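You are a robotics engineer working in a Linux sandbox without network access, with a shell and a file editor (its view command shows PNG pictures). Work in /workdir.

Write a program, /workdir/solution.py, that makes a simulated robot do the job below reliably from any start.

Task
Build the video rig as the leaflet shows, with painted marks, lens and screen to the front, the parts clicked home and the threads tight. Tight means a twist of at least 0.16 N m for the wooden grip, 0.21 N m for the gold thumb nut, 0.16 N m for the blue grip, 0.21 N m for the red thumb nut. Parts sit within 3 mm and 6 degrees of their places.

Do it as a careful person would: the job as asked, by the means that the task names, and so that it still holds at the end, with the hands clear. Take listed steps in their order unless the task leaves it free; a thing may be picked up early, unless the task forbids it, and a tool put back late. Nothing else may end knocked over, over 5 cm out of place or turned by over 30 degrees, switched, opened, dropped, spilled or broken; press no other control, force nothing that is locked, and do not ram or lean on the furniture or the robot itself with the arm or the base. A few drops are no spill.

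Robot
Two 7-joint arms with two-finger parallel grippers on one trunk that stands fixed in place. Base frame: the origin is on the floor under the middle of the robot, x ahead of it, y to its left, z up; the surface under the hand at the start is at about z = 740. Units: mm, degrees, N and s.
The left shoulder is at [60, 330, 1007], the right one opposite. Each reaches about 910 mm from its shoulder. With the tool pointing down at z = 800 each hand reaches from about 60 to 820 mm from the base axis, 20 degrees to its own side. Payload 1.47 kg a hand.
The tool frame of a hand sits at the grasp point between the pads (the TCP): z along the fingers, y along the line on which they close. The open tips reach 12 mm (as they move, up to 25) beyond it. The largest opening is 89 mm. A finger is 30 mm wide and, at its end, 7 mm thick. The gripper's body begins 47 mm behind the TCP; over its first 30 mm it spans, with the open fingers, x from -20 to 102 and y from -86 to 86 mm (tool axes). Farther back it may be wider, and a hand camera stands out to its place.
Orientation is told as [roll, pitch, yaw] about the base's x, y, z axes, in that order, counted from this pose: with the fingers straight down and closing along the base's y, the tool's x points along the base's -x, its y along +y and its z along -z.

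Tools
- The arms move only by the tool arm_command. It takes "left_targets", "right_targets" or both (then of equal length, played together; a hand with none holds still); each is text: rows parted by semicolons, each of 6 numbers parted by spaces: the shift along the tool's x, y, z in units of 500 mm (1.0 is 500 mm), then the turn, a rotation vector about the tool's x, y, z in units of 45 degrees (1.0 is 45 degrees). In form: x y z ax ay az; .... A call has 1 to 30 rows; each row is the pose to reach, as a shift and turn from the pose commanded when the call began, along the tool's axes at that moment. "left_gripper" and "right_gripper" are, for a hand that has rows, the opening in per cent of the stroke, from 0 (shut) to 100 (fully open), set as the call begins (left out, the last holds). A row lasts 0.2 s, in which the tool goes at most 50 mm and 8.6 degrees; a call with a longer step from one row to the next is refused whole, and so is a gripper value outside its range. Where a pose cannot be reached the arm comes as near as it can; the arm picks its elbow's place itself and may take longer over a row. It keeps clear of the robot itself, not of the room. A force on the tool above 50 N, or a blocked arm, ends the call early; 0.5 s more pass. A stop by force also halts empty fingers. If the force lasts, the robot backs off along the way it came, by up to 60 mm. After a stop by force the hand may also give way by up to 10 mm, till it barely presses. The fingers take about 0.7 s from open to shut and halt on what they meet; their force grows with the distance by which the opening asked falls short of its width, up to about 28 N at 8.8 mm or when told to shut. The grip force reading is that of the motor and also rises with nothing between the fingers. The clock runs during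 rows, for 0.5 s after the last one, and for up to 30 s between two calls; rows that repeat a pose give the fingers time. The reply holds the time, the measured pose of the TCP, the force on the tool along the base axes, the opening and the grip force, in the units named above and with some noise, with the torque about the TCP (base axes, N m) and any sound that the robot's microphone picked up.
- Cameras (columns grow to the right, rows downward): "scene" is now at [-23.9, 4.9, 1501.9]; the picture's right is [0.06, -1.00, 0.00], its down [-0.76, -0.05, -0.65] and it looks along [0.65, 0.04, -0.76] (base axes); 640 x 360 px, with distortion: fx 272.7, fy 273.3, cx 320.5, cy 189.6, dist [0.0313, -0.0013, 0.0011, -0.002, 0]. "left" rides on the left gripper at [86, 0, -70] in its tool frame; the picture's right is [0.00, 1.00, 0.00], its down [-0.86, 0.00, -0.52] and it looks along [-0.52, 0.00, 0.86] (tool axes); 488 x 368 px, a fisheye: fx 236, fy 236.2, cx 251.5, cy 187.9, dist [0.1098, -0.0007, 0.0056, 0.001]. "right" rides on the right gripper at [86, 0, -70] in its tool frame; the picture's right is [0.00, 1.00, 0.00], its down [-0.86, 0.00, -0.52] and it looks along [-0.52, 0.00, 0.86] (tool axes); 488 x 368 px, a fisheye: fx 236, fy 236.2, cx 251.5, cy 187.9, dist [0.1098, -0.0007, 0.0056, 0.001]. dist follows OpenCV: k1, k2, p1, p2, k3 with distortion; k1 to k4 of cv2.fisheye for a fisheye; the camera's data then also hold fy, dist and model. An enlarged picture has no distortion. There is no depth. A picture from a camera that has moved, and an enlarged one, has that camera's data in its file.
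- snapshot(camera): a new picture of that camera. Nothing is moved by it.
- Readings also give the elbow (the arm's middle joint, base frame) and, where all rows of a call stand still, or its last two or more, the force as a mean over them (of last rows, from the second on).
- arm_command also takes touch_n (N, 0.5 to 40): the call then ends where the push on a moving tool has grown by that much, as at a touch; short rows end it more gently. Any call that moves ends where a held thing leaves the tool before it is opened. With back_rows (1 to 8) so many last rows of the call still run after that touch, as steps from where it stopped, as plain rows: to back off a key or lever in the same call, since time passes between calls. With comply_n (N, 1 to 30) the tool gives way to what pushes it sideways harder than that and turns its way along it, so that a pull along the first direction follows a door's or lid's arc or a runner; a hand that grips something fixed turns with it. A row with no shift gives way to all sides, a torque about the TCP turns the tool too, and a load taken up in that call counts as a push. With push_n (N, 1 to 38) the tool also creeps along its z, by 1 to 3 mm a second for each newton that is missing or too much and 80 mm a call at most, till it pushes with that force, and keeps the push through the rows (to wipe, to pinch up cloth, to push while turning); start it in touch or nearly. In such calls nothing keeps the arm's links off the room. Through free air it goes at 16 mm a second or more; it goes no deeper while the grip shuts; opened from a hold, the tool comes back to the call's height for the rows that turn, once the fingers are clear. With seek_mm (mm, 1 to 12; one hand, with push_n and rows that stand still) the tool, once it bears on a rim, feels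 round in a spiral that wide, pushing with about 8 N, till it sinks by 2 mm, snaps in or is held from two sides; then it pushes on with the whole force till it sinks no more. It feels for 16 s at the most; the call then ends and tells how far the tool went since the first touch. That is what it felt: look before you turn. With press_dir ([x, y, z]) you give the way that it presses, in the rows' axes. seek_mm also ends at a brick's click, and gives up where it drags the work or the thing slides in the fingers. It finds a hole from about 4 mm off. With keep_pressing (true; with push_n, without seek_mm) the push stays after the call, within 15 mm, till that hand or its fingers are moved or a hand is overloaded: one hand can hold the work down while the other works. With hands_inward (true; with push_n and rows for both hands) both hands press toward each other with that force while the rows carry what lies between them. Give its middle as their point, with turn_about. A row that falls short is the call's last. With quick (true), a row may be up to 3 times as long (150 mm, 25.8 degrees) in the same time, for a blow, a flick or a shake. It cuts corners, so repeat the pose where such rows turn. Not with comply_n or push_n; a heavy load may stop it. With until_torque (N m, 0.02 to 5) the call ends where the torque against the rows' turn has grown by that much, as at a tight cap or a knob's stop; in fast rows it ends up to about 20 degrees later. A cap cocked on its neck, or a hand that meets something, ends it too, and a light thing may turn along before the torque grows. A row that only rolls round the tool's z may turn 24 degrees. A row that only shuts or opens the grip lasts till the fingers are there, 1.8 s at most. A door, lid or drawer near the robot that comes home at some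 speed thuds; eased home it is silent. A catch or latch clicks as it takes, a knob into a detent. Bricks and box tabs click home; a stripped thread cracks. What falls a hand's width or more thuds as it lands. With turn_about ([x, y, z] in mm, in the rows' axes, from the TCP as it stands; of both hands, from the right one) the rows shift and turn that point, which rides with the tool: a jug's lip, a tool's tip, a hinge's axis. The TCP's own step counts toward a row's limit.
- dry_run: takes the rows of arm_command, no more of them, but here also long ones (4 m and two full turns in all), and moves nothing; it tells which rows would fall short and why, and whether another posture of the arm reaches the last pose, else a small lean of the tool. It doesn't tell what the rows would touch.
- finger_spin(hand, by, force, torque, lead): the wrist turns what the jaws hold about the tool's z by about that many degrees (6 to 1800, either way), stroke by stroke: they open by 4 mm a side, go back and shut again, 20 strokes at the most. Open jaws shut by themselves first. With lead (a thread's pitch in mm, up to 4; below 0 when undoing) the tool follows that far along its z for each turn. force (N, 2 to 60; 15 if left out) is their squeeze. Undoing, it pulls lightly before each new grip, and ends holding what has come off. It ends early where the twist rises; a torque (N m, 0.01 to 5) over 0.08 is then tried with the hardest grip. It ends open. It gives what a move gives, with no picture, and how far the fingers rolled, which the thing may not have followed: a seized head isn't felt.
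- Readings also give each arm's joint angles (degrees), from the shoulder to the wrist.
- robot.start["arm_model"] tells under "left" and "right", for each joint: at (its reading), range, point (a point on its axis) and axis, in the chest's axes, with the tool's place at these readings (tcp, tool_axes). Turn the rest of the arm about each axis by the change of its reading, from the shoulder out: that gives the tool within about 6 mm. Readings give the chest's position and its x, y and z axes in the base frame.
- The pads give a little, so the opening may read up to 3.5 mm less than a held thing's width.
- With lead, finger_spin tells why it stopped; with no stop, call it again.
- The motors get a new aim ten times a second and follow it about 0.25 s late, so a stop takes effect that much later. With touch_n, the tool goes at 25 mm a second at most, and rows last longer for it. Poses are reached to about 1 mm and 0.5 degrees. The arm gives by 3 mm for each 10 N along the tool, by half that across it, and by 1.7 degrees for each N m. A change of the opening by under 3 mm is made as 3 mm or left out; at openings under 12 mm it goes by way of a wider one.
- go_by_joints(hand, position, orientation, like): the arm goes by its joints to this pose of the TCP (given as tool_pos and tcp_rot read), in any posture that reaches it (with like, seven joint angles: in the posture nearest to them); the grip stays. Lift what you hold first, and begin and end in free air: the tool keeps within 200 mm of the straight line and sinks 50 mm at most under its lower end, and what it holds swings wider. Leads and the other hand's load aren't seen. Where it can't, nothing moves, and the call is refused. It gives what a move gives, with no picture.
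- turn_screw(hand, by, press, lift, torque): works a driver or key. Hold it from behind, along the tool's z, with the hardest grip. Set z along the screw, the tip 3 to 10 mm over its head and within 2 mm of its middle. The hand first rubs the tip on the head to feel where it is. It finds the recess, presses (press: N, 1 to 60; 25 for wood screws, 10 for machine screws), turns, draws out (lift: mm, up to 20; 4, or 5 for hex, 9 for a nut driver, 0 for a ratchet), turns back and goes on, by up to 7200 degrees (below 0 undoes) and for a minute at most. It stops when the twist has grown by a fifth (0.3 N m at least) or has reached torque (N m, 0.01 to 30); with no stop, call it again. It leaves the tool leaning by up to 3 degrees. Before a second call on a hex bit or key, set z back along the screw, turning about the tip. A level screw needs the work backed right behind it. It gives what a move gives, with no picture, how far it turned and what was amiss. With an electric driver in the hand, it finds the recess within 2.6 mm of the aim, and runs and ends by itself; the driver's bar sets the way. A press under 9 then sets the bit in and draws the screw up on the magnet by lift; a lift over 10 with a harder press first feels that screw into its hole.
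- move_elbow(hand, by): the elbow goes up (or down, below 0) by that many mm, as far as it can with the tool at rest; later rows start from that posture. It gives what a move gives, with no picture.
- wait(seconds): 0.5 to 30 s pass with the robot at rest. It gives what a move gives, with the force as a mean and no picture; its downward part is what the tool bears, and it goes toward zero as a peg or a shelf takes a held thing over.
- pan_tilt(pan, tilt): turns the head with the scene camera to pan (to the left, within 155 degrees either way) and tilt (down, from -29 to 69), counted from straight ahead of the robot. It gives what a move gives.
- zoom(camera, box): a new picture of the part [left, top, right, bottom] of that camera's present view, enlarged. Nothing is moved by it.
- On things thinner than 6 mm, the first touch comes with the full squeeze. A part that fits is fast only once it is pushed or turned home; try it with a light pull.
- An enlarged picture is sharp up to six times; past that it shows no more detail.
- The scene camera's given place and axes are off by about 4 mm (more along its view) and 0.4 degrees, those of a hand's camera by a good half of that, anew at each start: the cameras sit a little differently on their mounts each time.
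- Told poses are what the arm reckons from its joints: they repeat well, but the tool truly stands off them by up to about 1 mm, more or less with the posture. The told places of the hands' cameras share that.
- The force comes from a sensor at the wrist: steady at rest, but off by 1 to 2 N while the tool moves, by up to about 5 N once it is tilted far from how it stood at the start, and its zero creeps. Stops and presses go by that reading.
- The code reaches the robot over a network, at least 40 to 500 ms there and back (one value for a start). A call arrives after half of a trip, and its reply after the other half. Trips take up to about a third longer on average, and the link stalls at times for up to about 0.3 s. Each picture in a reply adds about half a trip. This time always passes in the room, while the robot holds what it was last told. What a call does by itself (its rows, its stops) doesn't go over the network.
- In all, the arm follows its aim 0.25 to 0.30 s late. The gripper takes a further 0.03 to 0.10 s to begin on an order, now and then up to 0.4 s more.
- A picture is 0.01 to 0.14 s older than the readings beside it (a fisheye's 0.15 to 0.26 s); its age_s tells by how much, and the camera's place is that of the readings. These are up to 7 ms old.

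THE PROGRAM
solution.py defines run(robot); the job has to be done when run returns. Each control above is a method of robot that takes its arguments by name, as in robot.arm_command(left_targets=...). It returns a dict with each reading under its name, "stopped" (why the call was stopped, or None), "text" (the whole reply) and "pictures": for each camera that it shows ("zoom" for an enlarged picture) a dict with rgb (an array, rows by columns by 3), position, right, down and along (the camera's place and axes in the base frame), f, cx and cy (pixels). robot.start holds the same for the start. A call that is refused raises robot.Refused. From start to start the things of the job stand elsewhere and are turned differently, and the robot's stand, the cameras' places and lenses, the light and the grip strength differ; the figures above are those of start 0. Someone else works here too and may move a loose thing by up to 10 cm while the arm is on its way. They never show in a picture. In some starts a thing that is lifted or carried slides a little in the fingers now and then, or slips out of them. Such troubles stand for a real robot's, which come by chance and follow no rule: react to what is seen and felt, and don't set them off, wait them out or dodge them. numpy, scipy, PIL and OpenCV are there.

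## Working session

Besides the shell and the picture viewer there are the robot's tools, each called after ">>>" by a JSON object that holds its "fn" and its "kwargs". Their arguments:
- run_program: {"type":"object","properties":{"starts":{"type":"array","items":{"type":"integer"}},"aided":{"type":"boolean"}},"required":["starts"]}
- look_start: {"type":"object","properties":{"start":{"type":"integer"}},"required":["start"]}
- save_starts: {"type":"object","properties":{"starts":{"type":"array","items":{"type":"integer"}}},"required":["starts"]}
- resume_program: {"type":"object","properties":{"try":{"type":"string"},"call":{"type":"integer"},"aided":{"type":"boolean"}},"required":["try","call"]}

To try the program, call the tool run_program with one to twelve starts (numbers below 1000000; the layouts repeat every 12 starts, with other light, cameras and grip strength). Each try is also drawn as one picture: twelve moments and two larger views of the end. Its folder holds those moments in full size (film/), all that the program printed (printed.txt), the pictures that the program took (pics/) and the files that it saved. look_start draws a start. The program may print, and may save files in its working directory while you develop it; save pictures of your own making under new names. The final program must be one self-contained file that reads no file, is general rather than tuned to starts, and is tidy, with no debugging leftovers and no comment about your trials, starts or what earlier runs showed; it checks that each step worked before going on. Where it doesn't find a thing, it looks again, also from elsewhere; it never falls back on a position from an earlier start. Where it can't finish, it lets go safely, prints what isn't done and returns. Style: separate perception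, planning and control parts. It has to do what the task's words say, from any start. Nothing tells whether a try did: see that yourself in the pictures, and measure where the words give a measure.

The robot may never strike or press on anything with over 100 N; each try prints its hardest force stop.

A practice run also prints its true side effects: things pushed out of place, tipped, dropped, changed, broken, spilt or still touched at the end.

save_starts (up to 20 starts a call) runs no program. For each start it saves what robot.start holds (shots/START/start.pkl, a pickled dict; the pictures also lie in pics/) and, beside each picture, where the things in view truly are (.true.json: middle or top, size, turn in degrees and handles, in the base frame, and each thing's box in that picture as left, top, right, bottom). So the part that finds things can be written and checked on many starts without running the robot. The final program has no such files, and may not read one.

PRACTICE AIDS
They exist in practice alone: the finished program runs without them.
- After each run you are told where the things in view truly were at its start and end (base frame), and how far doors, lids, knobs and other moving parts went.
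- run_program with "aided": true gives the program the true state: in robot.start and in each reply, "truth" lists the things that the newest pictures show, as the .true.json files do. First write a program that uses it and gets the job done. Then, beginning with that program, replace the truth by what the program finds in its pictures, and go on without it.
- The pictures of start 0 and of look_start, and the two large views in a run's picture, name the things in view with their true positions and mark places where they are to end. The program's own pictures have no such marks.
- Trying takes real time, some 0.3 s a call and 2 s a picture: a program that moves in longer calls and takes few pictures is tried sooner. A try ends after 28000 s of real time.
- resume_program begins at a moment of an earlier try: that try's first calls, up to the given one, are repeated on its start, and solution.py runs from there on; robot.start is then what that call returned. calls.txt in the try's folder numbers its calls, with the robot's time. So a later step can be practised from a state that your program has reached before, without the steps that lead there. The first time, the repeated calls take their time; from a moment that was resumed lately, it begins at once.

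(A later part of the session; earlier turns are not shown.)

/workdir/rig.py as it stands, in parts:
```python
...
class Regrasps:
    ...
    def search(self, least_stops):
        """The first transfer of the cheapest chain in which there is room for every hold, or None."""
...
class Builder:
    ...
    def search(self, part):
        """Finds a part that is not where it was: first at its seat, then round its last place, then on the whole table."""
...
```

View /workdir/v/a.jpg

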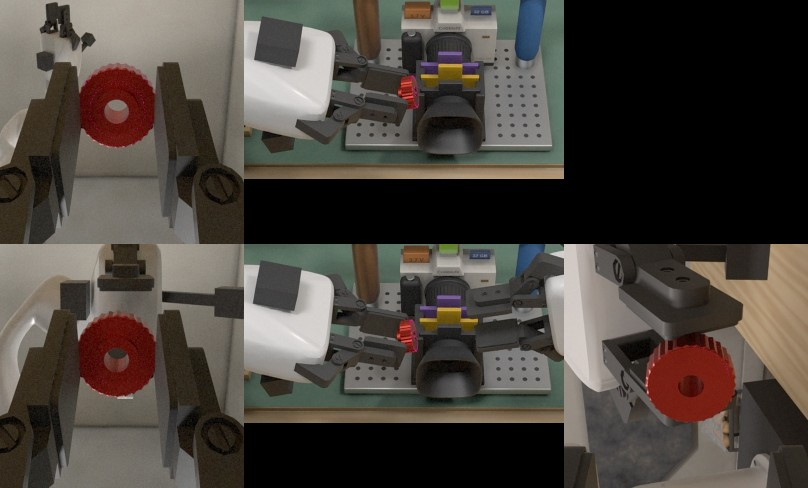

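```bash
cd /workdir; python3 - <<'E'
import re,collections
d=collections.defaultdict(list)
for s in (16,17,18,19):
    last={}
    for l in open(f'runs/022_start{s}/log.txt'):
        m=re.search(r'INSPECT (.*) fast (\w)\w+ \((.*)\)',l)
        if m:last.setdefault(m[1],[]).append(m[2]+m[3].replace(' ',','))
    for k,v in last.items():d[k].append('>'.join(v))
for k,v in d.items():print(k[:8],' | '.join(v))
for s in (17,19):print([re.sub(r'.*audit (\w+).*\((\d+).\d (\d+).*',r'\1 \2/\3',l.strip()) for l in open(f'runs/022_start{s}/log.txt') if '  audit' in l])
E
grep -h "fing" runs/022_start17/log.txt | cut -c1-330 | head -3; grep -c "^[0-9]*  inserted False" runs/022_start*/log.txt
```

```text
filter h T0.5,1.1,0.5 | F0.6,7.8,1.7>T0.9,0.4,0.5 | T0.8,0.8,1.5 | T0.7,0.8,0.4
release  T0.2,-0.3,0.5 | T0.1,0.0,0.2 | T0.1,0.1,0.2 | T0.0,0.2,0.4
camera F0.3,0.9,0.5>T0.7,0.6,0.6 | F1.1,1.5,0.9>T0.7,0.8,0.8 | F1.8,2.3,1.5>T0.7,1.0,0.4 | F1.2,2.0,1.3>T0.3,1.0,0.8
orange b T0.5,-0.5,0.6 | T0.1,-0.5,0.2 | T0.2,-0.5,0.4 | T0.2,-0.6,0.0
bubble l T0.8,0.3,0.6 | T0.5,-0.1,0.3 | T0.6,0.2,1.6 | T1.1,0.3,0.4
memory c F0.3,6.5,0.5>T0.2,1.8,1.0>T0.2,1.8,1.0 | F0.1,5.9,0.9>T0.4,4.2,0.8>T0.1,2.5,0.4 | F0.1,6.2,0.5>T0.4,4.4,0.4>T0.1,5.0,1.2>T0.1,1.9,0.4 | F0.2,7.6,1.3>T0.2,2.0,0.5
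purple f F0.7,-0.1,0.6 | F0.6,-0.1,0.2 | F0.8,-0.1,0.3 | F0.7,-0.2,0.1
yellow f F1.5,0.5,0.5 | F1.5,0.7,0.4 | F1.0,0.7,0.5 | F1.3,0.2,0.4
lens hoo F0.9,0.4,0.7 | F0.7,-0.2,0.9 | F1.1,-0.1,0.4 | F1.4,-0.5,0.9
wooden g T0.4,0.1,0.1>T0.4,0.1,0.1 | T0.0,-0.8,0.2 | T0.4,-0.2,0.3 | T0.6,-0.1,0.4
blue gri T0.3,-0.5,0.3 | T0.3,-0.6,0.3 | T0.4,-0.6,0.4 | T0.3,-0.6,0.3
top bar F0.6,0.1,2.0 | F0.5,0.1,2.5 | F1.0,0.9,0.9
gold thu T0.7,-0.0,0.4>T0.7,-0.0,0.4 | T0.8,-0.1,0.2 | T0.3,0.7,0.5
mic moun F0.9,2.7,2.2>T1.5,-0.3,0.4 | T1.1,0.0,0.6 | T0.2,0.2,0.3
LED ligh T2.7,-0.8,0.6 | T2.7,-0.9,0.4 | T2.8,-0.9,0.3
monitor T1.6,0.9,1.0 | T0.3,-0.3,0.8 | T0.6,0.6,1.1
diffuser F1.8,1.1,1.5 | F1.4,0.2,2.1 | F0.9,-0.1,0.2
teal bat F0.1,21.9,1.5>F0.1,21.9,1.5>T0.5,0.2,0.5 | F1.3,13.7,0.7>T0.7,0.4,1.3 | F0.8,15.0,2.4>T0.7,0.3,1.3
micropho T0.9,0.5,1.6 | F0.4,0.4,0.7>T0.4,0.5,1.5 | F0.3,0.9,1.3>T0.3,0.1,2.0
red thum T1.3,1.5,0.7 | T1.0,-0.5,0.5
['microphone 5663/6772', 'teal 1707/1927', 'diffuser 5032/5032', 'monitor 9646/9961', 'LED 5808/6051', 'mic 1139/1161', 'red 1796/1812', 'gold 1846/1850', 'top 9776/12261', 'blue 3465/3614', 'wooden 3436/3577', 'lens 10507/10814', 'yellow 1917/2110', 'purple 1621/1952', 'memory 244/390', 'bubble 529/565', 'orange 1077/1157', 'camera 14137/15418', 'release 0/13', 'filter 3988/4487']
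['microphone 6021/6810', 'teal 1773/1926', 'diffuser 5043/5043', 'monitor 9643/9982', 'LED 5839/6072', 'mic 1139/1165', 'red 1793/1808', 'gold 1822/1846', 'top 10055/13625', 'blue 3423/3608', 'wooden 3555/3659', 'lens 10532/10850', 'yellow 1792/2119', 'purple 1724/1979', 'memory 319/392', 'bubble 508/566', 'orange 1095/1145', 'camera 14260/15341', 'release 0/13', 'filter 3955/4440']
198 TROUBLE in go : it slipped out of the fingers
567    l fing by=900 force=20 torque=0.2 lead=1.3 (638.0 129.9 883.3) (-0.5 -0.2 92.9) F (-0.2 0.2 0.1) T-0.02 -0.01 0.00 w 44.7 fingers rolled: 900.0 strokes: 6
568    l fing by=900 force=20 torque=0.2 lead=1.3 (637.8 129.6 882.6) (-0.9 -0.4 97.6) F (0.1 0.2 0.2) T0.00 0.04 0.00 w 44.7 fingers rolled: 379.0 strokes: 4 stopped: the twist at the wrist rose to the torque asked for
runs/022_start16/log.txt:0
runs/022_start17/log.txt:0
runs/022_start18/log.txt:0
runs/022_start19/log.txt:0
```

```bash
cd /workdir && ls && cat dev.cfg && wc -l src/*.py && cat build.py && cat stub.py && cat devrun.py
```

```text
__pycache__
all4.sh
build.py
d1.py
d2.py
data1.py
dbg.py
dcal.py
dd.py
dev.cfg
dev0.py
devrun.py
dkin.py
dmodel.py
e2.py
e3.py
e4.py
edit1.py
fit1.py
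fit2.py
fits.txt
k
kin0.py
kv.py
lev.py
lg.sh
log.txt
m1.py
m2.py
mosaic.py
ov
p1.py
p2.py
p3.py
pics
r1.py
rectg.py
rig.py
runs
s2.pkl
s5.pkl
sheet.py
shots
solution.py
src
start0
stub.py
t1.py
t2.py
t3.py
t4.py
t5.py
t6.py
t7.py
t8.py
tile.py
tl.py
v
keep=1
resume='/workdir/runs/022_start16/ck_14.pkl'
until='14'
cks=()
   270 src/a_common.py
   261 src/b_parts.py
    66 src/c_robot.py
   196 src/d_perception.py
   523 src/e_finding.py
   128 src/e_tracking.py
   732 src/f_planning.py
   411 src/g_control.py
   611 src/h_job.py
  3198 total
import glob,sys
def text(upto='z'):
    return ''.join(open(f).read() for f in sorted(glob.glob('/workdir/src/*.py')) if f.split('/')[-1][0]<=upto)
if __name__=='__main__':
    t=text();open('/workdir/rig.py','w').write(t)
    if len(sys.argv)>1:open('/workdir/solution.py','w').write(t)
    print(len(t.split('\n')),'lines')
import sys; sys.path.insert(0,'/workdir')
from devrun import run
"""dev wrapper: logging, checkpoints, overlays. solution.py = `from devrun import run`"""
import sys,os,pickle,time,traceback,types,io
sys.path.insert(0,'/workdir')
import rig
from rig import *
import dd
CFG={};exec(open('/workdir/dev.cfg').read(),CFG)
LOG=open('log.txt','w',buffering=1)
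def f1(v):return '('+' '.join('%.1f'%x for x in np.ravel(v))+')'
class St:n=0;t=0;truth={};builder=None;depth=0;short=[];z0=None
def log(*a):print(St.n,*a,file=LOG)
class Proxy:
    def __init__(s,r):s.r=r;s.start=r.start;s.Refused=r.Refused
    def __getattr__(s,name):
        def f(**k):
            try:r=getattr(s.r,name)(**k)
            except s.r.Refused as e:St.n+=1;log('  REFUSED',name,e);raise
            St.n+=1
            for t in r.get('truth',[]) or []:St.truth[t['name']]=t
            if name in('zoom','snapshot'):return r
            if name=='dry_run':
                if 'short' in r['text']:log('  DRY',r['text'][:200],[f1(St.last[h+'_joint angles']) for h in HANDS if h+'_targets' in k])
                return r
            St.last=r
            St.t=r.get('t',St.t)
            hs=[h for h in HANDS if h+'_targets' in k or k.get('hand')==h]
            o={a:(round(b,1) if isinstance(b,float) else b) for a,b in k.items() if not a.endswith('targets') and a not in('hand','comply_n','position','orientation','like','press_dir')}
            keys=('t:','left_','right_','chest','head ')
            ex=[re.sub(r'stopped in row (\d+).*by as much.*',r'touch\1',x)[:110] for x in r['text'].split('\n') if x and not x.startswith(keys) and 'joints allow' not in x]
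            for h in hs:log('  ',h[0],name[:4] if name!='arm_command' else 'r%d'%(k[h+'_targets'].count(';')+1),' '.join('%s=%s'%(a.replace(h+'_',''),b) for a,b in o.items()),f1(r[h+'_tool_pos']) if St.z0 is None else '@'+f1(r[h+'_tool_pos']-St.z0),f1(r[h+'_tcp_rot']),'F',f1(r[h+'_contact_force']),'T'+' '.join('%.2f'%x for x in r[h+'_ft_torque']) if 'push_n' in k or name=='finger_spin' else '','w',r[h+'_gripper_width'],*ex)
            return r
        return f
class Pk(pickle.Pickler):
    def persistent_id(s,o):
        if isinstance(o,Part) and (o.name in PARTS or o is LEAFLET):return o.name
        if isinstance(o,Proxy):return '@robot'
def dump(o,fn):
    with open(fn,'wb') as f:Pk(f).dump(o)
def undump(fn,robot=None):
    class U(pickle.Unpickler):
        def persistent_load(s,n):return robot if n=='@robot' else PARTS.get(n,LEAFLET)
    return U(open(fn,'rb')).load()
def err(t):
    tr=St.truth.get(dd.NM.get(t.part.name,t.part.name))
    if not tr:return ''
    v=apply(t.pose,t.part.shape.vertices);return 'err'+f1((v.min(0)+v.max(0))/2-tr['centre'])
def desc(t):return '%s %s up%s yaw %.0f %s'%(t.part.name[:6],f1(t.middle),'('+' '.join('%.2f'%x for x in t.pose[2,:3])+')',np.degrees(np.arctan2(-t.pose[0,1],t.pose[1,1])),err(t))
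def overlay(tag,pics,things):
    ims=[]
    for p in pics[:4]:
        im=dd.draw(p,things,im=(255*(p.rgb/255.)**.65).astype(np.uint8));im=dd.up(p,im) if p.camera!='scene' else im
        c=np.zeros((488,im.shape[1],3),np.uint8);c[:min(488,im.shape[0])]=im[:488];ims.append(c)
    os.makedirs('ov',exist_ok=True);cv2.imwrite('ov/%04d_%s.jpg'%(St.n,tag),np.hstack(ims)[...,::-1])
def wrap(owner,name,after=None,before=None):
    f=getattr(owner,name)
    def g(*a,**k):
        if before:before(*a,**k)
        t=time.process_time()
        try:r=f(*a,**k)
        except Trouble as e:
            St.z0=None
            if not getattr(e,'told',0):e.told=1;log('TROUBLE in',name,':',e);St.short.append('%d %s:%s'%(St.n,name,str(e)[:60]))
            raise
        if after:after(r,*a,**k)
        return r
    setattr(owner,name,g)
def _gs(s):return {k:v for k,v in s.__dict__.items() if k!='smooth'}
Picture.__getstate__=_gs
def bare(x):return [bare(y) for y in x] if isinstance(x,list) else Thing(x.part,x.pose) if isinstance(x,Thing) else x
def keep(tag,*o):
    if CFG.get('keep'):
        os.makedirs('k',exist_ok=True)
        dump(bare(list(o))+[St.truth.get(dd.NM.get(o[0].part.name,o[0].part.name))],'k/%04d_%s.pkl'%(St.n,tag))
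def a_recheck(r,thing,views,earlier,ground,others):
    pics=[v.picture for v in views]
    log(' recheck',desc(r) if r else 'NONE','moved'+f1(gap(r.pose@r.part.spins@pose(r.part.shape.middle),thing.pose@pose(r.part.shape.middle))[0].min()) +' v%d/%d'%(len(r.pictures),len(earlier)) if r else '');overlay('look',pics,[r or thing]);keep('look',thing,pics,ground,others,[v.picture for v in earlier])
wrap(rig,'recheck',a_recheck)
def a_facing(r,thing,views,others):
    if thing.part.mark:log(' facing',f1([mark_shown(Thing(thing.part,thing.pose@T),views,others) for T in thing.part.twins]),r[1])
wrap(rig,'facing',a_facing)
def a_inhand(g,thing,tool,views,others):
    a,b=inv(tool)@thing.pose,inv(tool)@g.pose;m=thing.part.shape.middle
    log(' inhand sup %.2f seen %.0f'%(g.support,g.seen),'d',f1(apply(b,m)-apply(a,m)),f1(rotvec(b[:3,:3]@a[:3,:3].T)),'doubt',f1(g.doubt),err(g.things[0]));overlay('hand',[v.picture for v in views],g.things);keep('hand',thing,tool,[v.picture for v in views],others)
wrap(rig,'fit_in_hand',a_inhand)
def a_rig(r,scene,pics,others):log(' rig',r,f1(scene.rig[PLATE].pose[:3,3]),'%.1f'%rotvec(scene.rig[PLATE].pose[:3,:3])[2],err(scene.rig[PLATE]))
wrap(rig,'fit_rig',a_rig)
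def a_pair(r,held,parent,pics,others):
    nom=parent.pose@pose(held.things[0].part.seat);seats=r@held.things[0].part.spins;S=seats[gap(seats,held.pose)[1].argmin()];d=inv(S)@held.pose
    log(' pair seat-nominal',f1((inv(nom)@r)[:3,3]),f1(rotvec((inv(nom)@r)[:3,:3])),'held-seat',f1(held.pose[:3,3]-S[:3,3]),f1(rotvec(held.pose[:3,:3]@S[:3,:3].T)))
    overlay('pair',pics,held.things+[Thing(parent.part,r@inv(pose(held.things[0].part.seat)))])
wrap(rig,'fit_pair',a_pair)
def a_plan(tr,thing,scene,shunned,aside):
    part=thing.part
    a,b=tr.source@tr.grasp.pose,tr.target@tr.grasp.pose
    log('PLAN',part.name,tr.hand,'xyz'[np.abs(tr.grasp.pose[:3,1]).argmax()],tr.grasp.width,'lean %.0f/%.0f'%(lean(a),lean(b)),'final' if tr.final else 'HANDOVER' if tr.onward else 'aside '*aside+'to '+f1(tr.target[:3,3]),'cost %.1f'%tr.cost,'centre',f1(tr.grasp.centre))
wrap(rig,'plan_transfer',a_plan)
def b_insert(s,seat,rise,offs):St.z0=(seat@inv(s.grip.load.pose))[:3,3];log(' insert rise',rise,'tool at seat',f1(St.z0))
def a_insert(r,s,seat,rise,offs):St.z0=None;log(' inserted',r,'clicks',s.arms.clicks,'height %.1f'%s.height(seat))
wrap(Hands,'insert',a_insert,b_insert)
def a_seat(g,thing,seat,views,others):
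    log(' atseat',thing.part.name,'sup %.2f col %.2f'%(g.support,colours_shown(g.things[0],views,others)) if g else 'NONE',err(g.things[0]) if g else '',St.truth.get(dd.NM.get(thing.part.name,thing.part.name),{}).get('foot_top_z'));keep('seat',thing,seat,[v.picture for v in views],others)
    if not g:overlay('seat',[v.picture for v in views],[thing])
wrap(rig,'fit_at_seat',a_seat)
wrap(Builder,'look_at_seat',lambda r,s,hand,part:log(' INSPECT',part.name,'fast',part in s.fast,f1(misfit(s.scene.loose[part],r))))
wrap(Hands,'press_home',lambda r,*a:log(' pressed %.1f'%r,'clicks',a[0].arms.clicks),lambda s,h,tool,f:log(' press at',f1(tool[:3,3])))
for o,ns in((Hands,'go take set_down screw_on engage take_over'),(Builder,'search find_rig aim put_in put_down pick_up recover persist get_rid secure hand_over audit')):
    for n in ns.split():wrap(o,n)
wrap(rig,'colour_areas',lambda r,t,v,o:sys._getframe(2).f_code.co_name=='audit' and log(' audit',t.part.name,f1(r)))
wrap(rig,'plan_drag',lambda r,t,sc:log('PLAN drag',t.part.name,r[0],'lean %.0f'%lean(r[1]),f1(r[2])))
RNG=np.random.default_rng(CFG.get('seed',0));St.drops={}
_follow=Arms.follow
def follow(s,hand,poses,opening=None,rehearse=False,**o):
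    g=St.builder and St.builder.hands.grip
    if rehearse and g and g.hand==hand and len(poses)>3:
        i=KIT.index(g.load.part);p=CFG.get('drop',{}).get(i,0)
        if St.drops.get(i,0)<CFG.get('most',1) and RNG.random()<p:
            St.drops[i]=St.drops.get(i,0)+1;k=RNG.integers(0,len(poses)-2)
            if k:_follow(s,hand,poses[:k],None,True)
            log('TROUBLE forced drop',g.load.part.name,f1(St.builder.hands.held().middle))
            _follow(s,hand,poses[k:],g.grasp.width+5);return s.stay(hand,1,g.grasp.width-10)
    return _follow(s,hand,poses,opening,rehearse,**o)
Arms.follow=follow
class Stop(BaseException):pass
Arms.pressing=0.0
def check(tag):
    if tag in CFG.get('cks',('s','00','03','05','06','09','11','14','16','17','20')):dump((St.builder,St.n),'ck_%s.pkl'%tag)
    0;log('CHECKPOINT',tag,'t %.0f cpu %.0f'%(St.t,time.process_time()))
    if tag==CFG.get('until'):raise Stop()
def run(robot):
    px=Proxy(robot);t0=time.time();globals()['RNG']=np.random.default_rng([CFG.get('seed',0),int(robot.start['left_tool_pos'][0]*10)])
    try:
        if CFG.get('resume') and robot.start.get('t',1)!=0:
            b,St.n=undump(CFG['resume'],px);St.builder=b
            for k,v in Builder(b.arms,b.eyes,b.scene).__dict__.items():b.__dict__.setdefault(k,v)
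            b.scene.__dict__.setdefault('lost',{})
        else:
            arms=Arms(px);eyes=Eyes(arms);St.builder=b=Builder(arms,eyes,Survey(arms,eyes).first_look())
            for t in b.scene.things():log('  found',desc(t))
            check('s')
        if 'script' in CFG:CFG['script'](b,globals())
        else:
            if len(b.scene.rig)==1:b.clear_away(False);b.persist(b.draw_plate_near,4)
            for i,part in enumerate(KIT):
                if part in b.scene.rig or PARTS[part.parent] not in b.scene.rig or i in CFG.get('skip',()):continue
                if part is BAR and not(KIT[9] in b.scene.rig and KIT[10] in b.scene.rig):continue
                check('%02d'%i);log('=====',part.name)
                try:b.build_in(part)
                except Trouble as e:
                    log('FAILED',part.name,e);St.short.append('FAILED '+part.name)
                    if b.hands.grip:raise
            check('20')
            if len(b.scene.rig)>20:log('===== audit');b.build()
            log('HOME',b.finish(),f1(gap(b.scene.rig[PLATE].pose,b.home)))
    except Stop:pass
    except Exception:log(traceback.format_exc());print(traceback.format_exc()[-500:])
    print('built',len(St.builder.scene.rig)-1 if St.builder else None,'calls',St.n,'real %.0f'%(time.time()-t0),'; '.join(x for x in St.short if not x[0].isdigit()),'troubles',sum(x[0].isdigit() for x in St.short))
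def true(b,*names,tag=None):
    p=b.eyes.close_up('scene',b.scene.rig[PLATE].middle+60*Z,170)
    for n in names:
        t=St.truth.get(dd.NM.get(n,n));log('TRUE',n,t and {k:v for k,v in t.items() if k not in('name','box')})
    if tag:overlay(tag,[p],[])
```

```bash
cd /workdir && cat src/b_parts.py
```

```text
# ======================================================================================================
# The kit
# ======================================================================================================

FRONT_X, STUD_X, STUD_Y, SHOE_Y = -48.6, 45.0, 97.2, 161.0
MAT_THICKNESS = 8.0


def disc(axis, middle, place, radius, colour, sides=24):
    return barrel(axis, middle, [(place, radius)], colour, sides)


def shoe(x, y, zs, outer, colour):
    return socket(span(outer, x), span(outer, y), zs, span(15, x), span(15, y), 0.0, colour)


def foot(height):
    return box(span(13.6), span(13.6), (0, height), None)


def plate_model():
    pieces = box(span(168), span(238), (0, 12), "steel")
    for x, depth, width, top in ((FRONT_X, 52.8, 77.0, 18.8), (STUD_X, 43.0, 57.2, 16.8)):
        pieces += socket(span(depth + 7.6, x), span(width + 7.6), (12, top), span(depth, x), span(width), 0.0, "black")
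    for side in (1, -1):
        pieces += barrel(2, (STUD_X, side * STUD_Y), [(12, 3), (25, 3)], None, 12)
        for x, y in itertools.product(range(-70, 70, 15), (60, 75, 90, 105)):
            if y < 80 or x < 25:
                pieces += disc(2, (x, side * y), 12.5, 2.7, "black", 8)
    return pieces


def holder_model():
    pieces = box(span(51.5), span(75.8), (0, 8), "black") + box((-25.75, -22.5), span(55.8), (8, 15.6), "yellow")
    for side in (1, -1):
        pieces += box(span(51.5), (side * 32.5, side * 37.9), (8, 77.5), "black")
        for rib in ((-25.75, -20.5), (-14.5, -3), (3, 14.5), (20.5, 25.75)):
            pieces += box(rib, (side * 27.9, side * 32.5), (8, 77.5), "black")
    return pieces


def release_model():
    return (box(span(41.6), span(55.6), (0, 13.7), "red") + box(span(13.8), span(19.6), (13.7, 18.6), None)
            + box([-21.2], span(16), (6, 11), "white")
            + box(span(34), (15, 25), [13.9], "black") + box(span(34), (-25, -15), [13.9], "black"))


def camera_model():
    depth = span(39.8)
    prism = np.vstack([box((-22.8, 20.8), span(36.8), [65], None)[0][0], box((-17, 20.8), span(27.4), [79.7], None)[0][0]])
    return (box(depth, span(111.7), (0, 4), "black") + box(depth, span(111.7), (4, 30), "white")
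            + socket(depth, (0, 55.85), (30, 65), span(16, 4), span(31, 37), 0.0, "white")
            + socket(depth, (-55.85, 0), (30, 65), span(3.4, 4), span(24.8, -38), 0.0, "white")
            + [(prism, "white")] + shoe(1, 0, (79.7, 85.3), 19.5, None)
            + barrel(0, (0, 34.4), [(-19.9, 25), (-61.5, 25)], "black")
            + barrel(2, (-22, 43), [(1, 9), (4, 12), (55, 12), (61, 7)], "black", 16)
            + box([20.1], span(76), (12, 58), None))


def card_model(size, colour):
    return box(span(size[0]), span(size[1]), (0, size[2]), colour)


def tabbed_model(size, tab, colour):
    return card_model(size, colour) + box(span(size[0]), span(tab[0]), (size[2], tab[1]), colour)


def filter_model(colour):
    glass = disc(0, (0, 39.6), -2.5, 25.3, None) + disc(0, (0, 39.6), 2.5, 25.3, None)
    return tabbed_model((4.8, 63.6, 73.4), (25.5, 91.4), colour) + glass


def hood_model():
    a = np.arange(32) * np.pi / 16
    c, s = np.cos(a), np.sin(a)
    mouth = 36 * (np.abs(c) ** 3.6 + np.abs(s) ** 3.6) ** (-1 / 3.6)
    flare = np.vstack([np.c_[0 * a - 12, 25.7 * c, 39.8 + 25.7 * s], np.c_[0 * a - 38, mouth * c, 39.8 + mouth * s]])
    return (tabbed_model((4.8, 63.6, 73.5), (25.5, 85.5), "black") + [(flare, "black")]
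            + barrel(0, (0, 39.8), [(-12, 25.7), (-2.4, 25.7)], "black") + disc(0, (0, 39.8), 2.5, 23.3, None))


def level_model():
    return (box(span(20.6), span(20.6), (6, 21.7), "lime") + box(span(13.6), span(13.6), (0, 6), None)
            + disc(2, (0, 0), 21.8, 6.1, None, 16))


def grip_model(colour):
    return (barrel(2, (0, 0), [(0, 12.3), (17, 12.3)], None)
            + barrel(2, (0, 0), [(17, 12.8), (28, 14.9), (108, 14.9), (119, 13)], colour)
            + barrel(2, (0, 0), [(119, 12.5), (125, 12.5)], None) + barrel(2, (0, 0), [(125, 3), (146, 3)], None, 12))


def bar_model():
    pieces = box(span(28), span(360), (0, 9.6), "steel")
    for y in (-SHOE_Y, 0, SHOE_Y):
        pieces += shoe(0, y, (9.6, 22.5), 22, "black")
    for side in (1, -1):
        marks = (side * 21, side * 75.5)
        pieces += disc(2, (0, side * STUD_Y), 9.7, 5, None, 16) + box((-14, -6.3), marks, [9.7], "red")
        pieces += box([-14.1], marks, (1, 9.6), "red")
    return pieces


def nut_model(colour):
    return (barrel(2, (0, 0), [(4, 14.7), (14.7, 14.7)], colour) + barrel(2, (0, 0), [(0, 10), (4, 10)], colour)
            + disc(2, (0, 0), 14.8, 4.3, None, 16) + disc(2, (0, 0), -0.1, 4.3, None, 16))


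def mount_model():
    return (socket(span(58), span(30.5), (21.8, 28.4), span(51), span(23), 0.0, "red") + foot(18.3)
            + box(span(58), span(30.5), (18.3, 21.8), "red") + box([-29.3], span(16), (20.5, 26), "white"))


def light_model():
    pieces = (socket(span(33.5), span(75.4), (30, 67.6), span(15.7, 4), span(41), 0.0, "grey") + foot(18.4)
              + box(span(33.5), span(75.4), (18.4, 30), "grey") + box((-25.3, -16.75), span(75.4), (18.4, 21.2), "grey")
              + box([-17], span(61), (22, 63), "leds"))
    for side in (1, -1):
        pieces += box((-22.2, -16.75), (side * 33.6, side * 37.7), (21.2, 67.6), "grey")
        pieces += box((-25.3, -22.2), (side * 30, side * 37.7), (21.2, 67.6), "grey")
    return pieces


def monitor_model():
    return box(span(15.8), span(86.3), (18.6, 74.8), "grey") + box([-8.1], span(78), (24, 70.3), "screen") + foot(18.6)


def mic_model():
    axis = (0, 16.9)
    return (box(span(49), span(20.5), (0, 25.4), "metal") + barrel(0, axis, [(24.5, 10.4), (50.7, 10.4)], "metal")
            + barrel(0, axis, [(-33.5, 7), (-24.5, 7)], "black") + box(span(10.2, 9.3), span(6.4), [25.7], "black")
            + barrel(0, axis, [(-63.1, 7), (-61, 11.4), (-56, 14.9), (-37, 14.9), (-33.5, 11.3)], "grey"))


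@dataclass(eq=False)
class Part:
    """A kind of thing, and how it goes into the rig."""
    name: str
    model: list
    parent: str = None
    seat: tuple = (0, 0, 0)     # its place in the parent's frame
    entry: float = 0.0          # how far it goes into or over its parent
    joint: str = "click"        # "click", "thread" or "slide"
    turns: int = 1              # in how many turns about z it looks the same
    press: tuple = ()           # the point on its top where it is pressed home
    mark: tuple = None          # the box of the mark on its front, its colour (None: any contrast) and its share of the box
    tight: float = 0.0          # the twist that its thread needs
    travel: float = 0.0         # how far its thread draws it down
    tender: tuple = ()          # faces (axis, place) that are not to be gripped
    give: float = 0.4           # the pads bear on what lies this near to a face
    fixed: bool = False         # it is always found upright

    @cached_property
    def shape(self):
        return Shape(self.model)

    @cached_property
    def bulk(self):
        """Its centre of mass and a guess of its weight."""
        axes = [np.linspace(a, b, 25)[1::2] for a, b in zip(self.shape.low, self.shape.high)]
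        grid = np.array(list(itertools.product(*axes)))
        inside = self.shape.distance(grid) < 0
        return grid[inside].mean(0), inside.mean() * np.prod(self.shape.high - self.shape.low) * 1e-5

    @cached_property
    def spins(self):
        """The turns that leave it as it is."""
        return pose(R=rot(np.outer(np.arange(self.turns) * 360 / self.turns, Z)))

    def _similar(self, turns, same, slack, share):
        """Those of the turns about its middle that change its form by little; none of them repeats another."""
        found = []
        for T in turned(np.eye(4), turns, self.shape.middle):
            known = np.array([np.eye(4)] + found)[:, None, None] @ np.array(same)[:, None] @ self.spins
            if gap(known, T)[1].min() > 20 and np.mean(self.shape.distance(apply(T, self.shape.skin)) > slack) < share:
                found.append(T)
        return found

    @cached_property
    def twins(self):
        """The half turns after which only its mark tells the difference; no turn comes first."""
        return [np.eye(4)] + (self._similar(180 * np.array([Z, X, Y]), [np.eye(4)], 1, 0.06) if self.mark else [])

    @cached_property
    def lookalikes(self):
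        """The turns after which it could be taken for itself at a glance."""
        return self._similar(Rotation.create_group("O").as_rotvec(degrees=True), self.twins, 4, 0.2)

    @cached_property
    def mark_place(self):
        return np.array([np.mean(limits) for limits in self.mark[0]])

    @cached_property
    def mark_normal(self):
        return -X if len(self.mark[0][0]) == 1 else Z

    @cached_property
    def faces(self):
        """The ways in which it can lie: its downward direction, and the lean in degrees that topples it."""
        if self.fixed:
            return [(-Z, 90.0)]
        vertices, centre = self.shape.vertices, self.bulk[0]
        found = []
        for *down, offset in np.unique(ConvexHull(vertices).equations.round(4) + 0.0, axis=0):
            R = frame_along(down)
            base = (vertices[vertices @ down + offset > -0.3] - centre) @ R
            room = -ConvexHull(base[:, :2], qhull_options="QJ").equations[:, 2].max()
            found.append((np.array(down), np.degrees(np.arctan2(room, base[:, 2].max()))))
        faces = []
        for down, lean in sorted(found, key=lambda face: -face[1]):
            if lean > 2 and all(angle(self.spins[:, :3, :3] @ down, other).min() > 14 for other, _ in faces):
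                faces.append((down, lean))
        return faces


def label(size):
    return ([-size[0] / 2], span(size[1] * 0.6), (size[2] - 16, size[2] - 6)), None, 0.15


ORANGE, TEAL, CARD = (14.6, 29.7, 43.7), (14.4, 39.5, 47.5), (2.1, 23.8, 31.7)
ROUND = 24
PLATE = Part("base plate", plate_model(), fixed=True)
KIT = [
    Part("filter holder", holder_model(), "base plate", (FRONT_X, 0, 12), 7.5,
         press=(0, 0, 8), mark=(([-25.75], span(50), (9, 14.5)), "yellow", 0.9)),
    Part("release plate", release_model(), "base plate", (STUD_X, 0, 12), 5.5,
         press=(0, 0, 19), mark=(([-21.2], span(13), (7, 10)), "white", 0.9)),
    Part("camera", camera_model(), "release plate", (0, 0, 14), 5, press=(1, 0, 86)),
    Part("orange battery", card_model(ORANGE, "orange"), "camera", (4, 37, 35.7), 29.3,
         turns=2, press=(0, 0, 44), mark=label(ORANGE)),
    Part("bubble level", level_model(), "camera", (1, 0, 80), 6, turns=4, press=(0, 0, 22)),
    Part("memory card", card_model(CARD, "blue"), "camera", (4, -38, 43), 22,
         turns=2, press=(0, 0, 32), mark=label(CARD)),
    Part("purple filter", filter_model("purple"), "filter holder", (17.5, 0, 8), 70, "slide", turns=2, press=(0, 0, 92)),
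    Part("yellow filter", filter_model("yellow"), "filter holder", (0, 0, 8), 70, "slide", turns=2, press=(0, 0, 92)),
    Part("lens hood", hood_model(), "filter holder", (-17.5, 0, 8), 70, "slide",
         press=(0, 0, 86), tender=[(0, -38.0)], give=1.3),
    Part("wooden grip", grip_model("brown"), "base plate", (STUD_X, STUD_Y, 12.5), 12.5, "thread", ROUND, tight=0.16, travel=6),
    Part("blue grip", grip_model("blue"), "base plate", (STUD_X, -STUD_Y, 12.5), 12.5, "thread", ROUND, tight=0.16, travel=6),
    Part("top bar", bar_model(), "base plate", (STUD_X, 0, 137.7), 20.5, "slide",
         press=(0, 0, 23), mark=(((-13, -7.5), (25, 72), [9.7]), "red", 0.9)),
    Part("gold thumb nut", nut_model("gold"), "top bar", (0, STUD_Y, 10), 11.3, "thread", ROUND, tight=0.21, travel=8),
    Part("red thumb nut", nut_model("red"), "top bar", (0, -STUD_Y, 10), 11.3, "thread", ROUND, tight=0.21, travel=8),
    Part("mic mount", mount_model(), "top bar", (0, SHOE_Y, 10), 13,
         press=(0, 0, 22), mark=(([-29.3], span(12), (21.5, 25)), "white", 0.9)),
    Part("LED light", light_model(), "top bar", (0, 0, 10), 13, press=(0, 0, 68)),
    Part("monitor", monitor_model(), "top bar", (0, -SHOE_Y, 10), 13,
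         press=(0, 0, 75), mark=(([-8.1], span(60), (20.3, 29)), None, 0.25)),
    Part("diffuser", tabbed_model((3.9, 65.4, 45), (23.5, 61.5), "white"), "LED light", (-19.5, 0, 21.2), 46, "slide",
         turns=2, press=(0, 0, 62)),
    Part("teal battery", card_model(TEAL, "teal"), "LED light", (4, 0, 33.6), 34,
         turns=2, press=(0, 0, 48), mark=label(TEAL)),
    Part("microphone", mic_model(), "mic mount", (0, 0, 21.8), 6.6, press=(0, 0, 26),
         tender=[(0, -63.1), (1, 14.9), (2, 31.8)]),
]
PARTS = {part.name: part for part in [PLATE] + KIT}
BAR = PARTS["top bar"]
LEAFLET = Part("leaflet", [(np.array([(x, y, z) for y in span(425) for x, z in ((0, 0), (160, 0), (160, 260))], float), "white")],
               fixed=True)
```

```bash
cd /workdir && for s in 16 17 19; do echo == $s; awk '/===== LED light/,/===== diffuser/' runs/022_start$s/log.txt | grep -E "pair|INSPECT|atseat|inserted|=====|inhand" | cut -c1-170; done; echo; grep -h "INSPECT" runs/022_start1[679]/log.txt | sort -k3,4 | cut -c1-90
```

```text
== 16
819 ===== LED light
834  inhand sup 0.90 seen 896 d (0.4 0.4 -0.6) (-0.2 -1.4 0.0) doubt (0.3 0.3 0.3 0.2 0.2 0.2) 
852  inhand sup 0.89 seen 1015 d (2.3 0.4 5.0) (0.0 3.0 0.3) doubt (0.3 0.3 0.3 0.2 0.2 0.2) 
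872  inhand sup 0.82 seen 1054 d (0.5 0.3 -0.5) (-0.3 1.2 -0.5) doubt (0.3 0.3 0.4 0.3 0.2 0.2) 
872  pair seat-nominal (-0.9 1.5 -0.3) (0.2 0.4 0.2) held-seat (-5.0 0.1 32.4) (1.4 -0.6 0.4)
875  inhand sup 0.86 seen 969 d (0.1 0.2 1.4) (-0.2 0.3 -0.0) doubt (0.3 0.3 0.4 0.2 0.2 0.2) 
875  pair seat-nominal (-0.7 1.3 -0.1) (0.2 0.4 0.4) held-seat (0.6 0.1 18.7) (0.4 -0.4 -0.3)
891  inserted True clicks 8 height -0.5
895  atseat LED light sup 0.86 col 0.89  None
895  pair seat-nominal (-1.1 1.2 0.5) (0.1 0.2 -0.0) held-seat (2.7 -0.2 -0.8) (-0.0 -0.3 0.6)
895  INSPECT LED light fast True (2.7 -0.8 0.6)
895 ===== monitor
915  inhand sup 0.36 seen 711 d (3.6 -0.3 15.6) (0.6 14.2 0.5) doubt (0.5 0.3 0.5 0.3 0.3 0.2) 
920  inhand sup 0.56 seen 567 d (-0.3 -1.1 20.7) (1.3 -2.4 -0.5) doubt (0.5 0.3 1.0 0.3 0.3 0.2) 
924  inhand sup 0.80 seen 567 d (0.1 -0.7 1.2) (0.8 2.4 0.6) doubt (0.4 0.3 0.4 0.2 0.2 0.2) 
928  inhand sup 0.82 seen 570 d (-0.5 -0.0 -0.0) (0.2 -0.1 -0.0) doubt (0.4 0.3 0.4 0.2 0.2 0.2) 
946  inhand sup 0.75 seen 633 d (0.5 0.1 -1.3) (0.2 0.2 0.1) doubt (0.4 0.3 0.5 0.3 0.2 0.2) 
946  pair seat-nominal (-0.1 1.0 -0.0) (-0.1 0.1 0.0) held-seat (-2.5 0.9 33.0) (0.1 -0.4 1.2)
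949  inhand sup 0.74 seen 638 d (-0.3 0.3 0.2) (-0.6 -0.2 -0.4) doubt (0.4 0.3 0.5 0.3 0.2 0.3) 
949  pair seat-nominal (0.1 1.4 0.0) (-0.2 0.2 0.0) held-seat (-0.2 -0.8 21.6) (0.1 -0.5 -0.2)
962  inserted True clicks 9 height 2.1
966  atseat monitor sup 0.76 col 0.98  None
966  pair seat-nominal (-0.6 1.0 -0.1) (0.3 0.2 0.1) held-seat (-0.9 1.4 0.9) (-0.4 0.8 -0.4)
966  INSPECT monitor fast True (1.6 0.9 1.0)
966 ===== diffuser
== 17
804 ===== LED light
819  inhand sup 0.91 seen 951 d (-0.3 -0.1 0.0) (0.8 -0.3 0.4) doubt (0.3 0.3 0.3 0.2 0.2 0.2) 
819  pair seat-nominal (-1.1 -0.6 -0.0) (-0.2 0.4 0.0) held-seat (-2.6 -0.3 29.9) (1.0 -0.4 0.3)
822  inhand sup 0.93 seen 904 d (-0.0 0.1 -0.4) (0.1 0.1 -0.0) doubt (0.3 0.3 0.3 0.2 0.2 0.2) 
822  pair seat-nominal (-1.0 -0.8 0.1) (-0.2 0.3 0.0) held-seat (-0.0 -0.0 21.3) (0.2 0.0 -0.3)
835  inserted True clicks 8 height -0.9
839  atseat LED light sup 0.89 col 0.86  None
839  pair seat-nominal (-1.3 -0.5 0.3) (-0.0 0.2 -0.0) held-seat (2.7 0.2 -0.9) (0.1 -0.2 0.3)
839  INSPECT LED light fast True (2.7 -0.9 0.4)
839 ===== monitor
858  inhand sup 0.70 seen 647 d (0.3 -0.1 -0.7) (0.2 -0.5 0.0) doubt (0.4 0.3 0.6 0.3 0.2 0.3) 
858  pair seat-nominal (-0.9 0.8 -0.3) (0.2 0.2 -0.0) held-seat (-0.8 -2.1 32.5) (-0.7 -0.3 0.7)
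861  inhand sup 0.74 seen 653 d (0.3 -0.2 -0.0) (0.8 -0.9 0.6) doubt (0.4 0.3 0.6 0.3 0.2 0.3) 
861  pair seat-nominal (-1.0 0.9 -0.1) (0.2 0.2 -0.0) held-seat (-1.3 -0.9 20.5) (-0.8 1.1 -0.8)
876  inserted True clicks 9 height 0.2
880  atseat monitor sup 0.74 col 0.98  None
880  pair seat-nominal (-0.7 0.4 -0.1) (0.2 0.2 0.0) held-seat (-0.3 -0.1 -0.3) (0.1 0.7 0.3)
880  INSPECT monitor fast True (0.3 -0.3 0.8)
880 ===== diffuser
== 19
791 ===== LED light
806  inhand sup 0.85 seen 753 d (-0.2 -0.1 -1.8) (0.1 -5.7 0.2) doubt (0.3 0.3 0.3 0.3 0.2 0.2) 
810  inhand sup 0.79 seen 645 d (0.2 0.4 1.5) (-0.5 2.6 -0.1) doubt (0.3 0.3 0.3 0.2 0.4 0.2) 
826  inhand sup 0.90 seen 1003 d (-0.1 0.1 0.3) (0.1 0.6 0.3) doubt (0.3 0.3 0.3 0.1 0.2 0.2) 
846  inhand sup 0.85 seen 1004 d (0.1 0.5 -0.6) (-0.0 -0.6 0.1) doubt (0.3 0.3 0.4 0.2 0.2 0.2) 
846  pair seat-nominal (-0.6 -0.0 -0.6) (0.1 0.5 -0.3) held-seat (-2.3 0.0 31.6) (0.8 -0.3 -0.0)
849  inhand sup 0.85 seen 992 d (0.2 0.2 -0.2) (0.0 0.0 -0.0) doubt (0.3 0.3 0.4 0.2 0.2 0.2) 
849  pair seat-nominal (-0.8 -0.2 -0.3) (0.1 0.5 -0.3) held-seat (-0.6 -0.1 21.6) (-0.0 0.1 0.0)
861  inserted True clicks 8 height 1.5
865  atseat LED light sup 0.92 col 0.89  None
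865  pair seat-nominal (-1.3 -0.2 0.3) (0.0 0.5 -0.1) held-seat (2.8 0.1 -0.9) (-0.1 -0.3 0.1)
865  INSPECT LED light fast True (2.8 -0.9 0.3)
865 ===== monitor
885  inhand sup 0.67 seen 649 d (0.1 -0.1 -0.4) (0.5 -0.4 0.3) doubt (0.4 0.3 0.6 0.3 0.2 0.3) 
885  pair seat-nominal (-1.1 1.0 -0.4) (0.1 0.1 -0.1) held-seat (-3.0 -2.3 30.7) (-0.7 0.2 0.2)
888  inhand sup 0.69 seen 647 d (0.9 0.0 0.1) (-0.4 0.3 0.4) doubt (0.4 0.3 0.6 0.3 0.2 0.3) 
888  pair seat-nominal (-0.9 1.0 -0.3) (0.1 0.2 -0.1) held-seat (1.0 0.9 21.5) (0.5 -0.3 -0.8)
899  inserted True clicks 9 height 0.9
903  atseat monitor sup 0.70 col 0.98  None
903  pair seat-nominal (-0.8 0.5 -0.5) (-0.1 0.2 -0.3) held-seat (0.4 0.5 0.6) (0.5 -0.8 0.6)
903  INSPECT monitor fast True (0.6 0.6 1.1)
903 ===== diffuser

839  INSPECT LED light fast True (2.7 -0.9 0.4)
865  INSPECT LED light fast True (2.8 -0.9 0.3)
895  INSPECT LED light fast True (2.7 -0.8 0.6)
600  INSPECT blue grip fast True (0.3 -0.6 0.3)
604  INSPECT blue grip fast True (0.3 -0.6 0.3)
616  INSPECT blue grip fast True (0.3 -0.5 0.3)
318  INSPECT bubble level fast True (0.8 0.3 0.6)
359  INSPECT bubble level fast True (1.1 0.3 0.4)
371  INSPECT bubble level fast True (0.5 -0.1 0.3)
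206  INSPECT camera fast False (0.3 0.9 0.5)
218  INSPECT camera fast True (0.7 0.6 0.6)
249  INSPECT camera fast False (1.2 2.0 1.3)
251  INSPECT camera fast False (1.1 1.5 0.9)
261  INSPECT camera fast True (0.3 1.0 0.8)
263  INSPECT camera fast True (0.7 0.8 0.8)
905  INSPECT diffuser fast False (1.4 0.2 2.1)
926  INSPECT diffuser fast False (0.9 -0.1 0.2)
989  INSPECT diffuser fast False (1.8 1.1 1.5)
143  INSPECT filter holder fast False (0.6 7.8 1.7)
146  INSPECT filter holder fast True (0.5 1.1 0.5)
155  INSPECT filter holder fast True (0.9 0.4 0.5)
189  INSPECT filter holder fast True (0.7 0.8 0.4)
698  INSPECT gold thumb nut fast True (0.3 0.7 0.5)
707  INSPECT gold thumb nut fast True (0.7 -0.0 0.4)
707  INSPECT gold thumb nut fast True (0.7 -0.0 0.4)
735  INSPECT gold thumb nut fast True (0.8 -0.1 0.2)
469  INSPECT lens hood fast False (0.9 0.4 0.7)
500  INSPECT lens hood fast False (0.7 -0.2 0.9)
500  INSPECT lens hood fast False (1.4 -0.5 0.9)
352  INSPECT memory card fast False (0.3 6.5 0.5)
374  INSPECT memory card fast True (0.2 1.8 1.0)
374  INSPECT memory card fast True (0.2 1.8 1.0)
389  INSPECT memory card fast False (0.2 7.6 1.3)
400  INSPECT memory card fast True (0.2 2.0 0.5)
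401  INSPECT memory card fast False (0.1 5.9 0.9)
410  INSPECT memory card fast True (0.4 4.2 0.8)
421  INSPECT memory card fast True (0.1 2.5 0.4)
791  INSPECT mic mount fast True (0.2 0.2 0.3)
804  INSPECT mic mount fast True (1.1 0.0 0.6)
805  INSPECT mic mount fast False (0.9 2.7 2.2)
819  INSPECT mic mount fast True (1.5 -0.3 0.4)
1017  INSPECT microphone fast False (0.3 0.9 1.3)
1029  INSPECT microphone fast True (0.3 0.1 2.0)
1133  INSPECT microphone fast True (0.9 0.5 1.6)
977  INSPECT microphone fast False (0.4 0.4 0.7)
989  INSPECT microphone fast True (0.4 0.5 1.5)
880  INSPECT monitor fast True (0.3 -0.3 0.8)
903  INSPECT monitor fast True (0.6 0.6 1.1)
966  INSPECT monitor fast True (1.6 0.9 1.0)
288  INSPECT orange battery fast True (0.5 -0.5 0.6)
329  INSPECT orange battery fast True (0.2 -0.6 0.0)
343  INSPECT orange battery fast True (0.1 -0.5 0.2)
398  INSPECT purple filter fast False (0.7 -0.1 0.6)
425  INSPECT purple filter fast False (0.7 -0.2 0.1)
446  INSPECT purple filter fast False (0.6 -0.1 0.2)
730  INSPECT red thumb nut fast True (1.0 -0.5 0.5)
767  INSPECT red thumb nut fast True (1.3 1.5 0.7)
180  INSPECT release plate fast True (0.2 -0.3 0.5)
187  INSPECT release plate fast True (0.1 0.0 0.2)
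222  INSPECT release plate fast True (0.0 0.2 0.4)
1093  INSPECT teal battery fast False (0.1 21.9 1.5)
1093  INSPECT teal battery fast False (0.1 21.9 1.5)
1105  INSPECT teal battery fast True (0.5 0.2 0.5)
937  INSPECT teal battery fast False (1.3 13.7 0.7)
951  INSPECT teal battery fast True (0.7 0.4 1.3)
975  INSPECT teal battery fast False (0.8 15.0 2.4)
991  INSPECT teal battery fast True (0.7 0.3 1.3)
644  INSPECT top bar fast False (0.6 0.1 2.0)
667  INSPECT top bar fast False (1.0 0.9 0.9)
683  INSPECT top bar fast False (0.5 0.1 2.5)
529  INSPECT wooden grip fast True (0.4 0.1 0.1)
529  INSPECT wooden grip fast True (0.4 0.1 0.1)
568  INSPECT wooden grip fast True (0.6 -0.1 0.4)
572  INSPECT wooden grip fast True (0.0 -0.8 0.2)
423  INSPECT yellow filter fast False (1.5 0.5 0.5)
454  INSPECT yellow filter fast False (1.3 0.2 0.4)
472  INSPECT yellow filter fast False (1.5 0.7 0.4)
```

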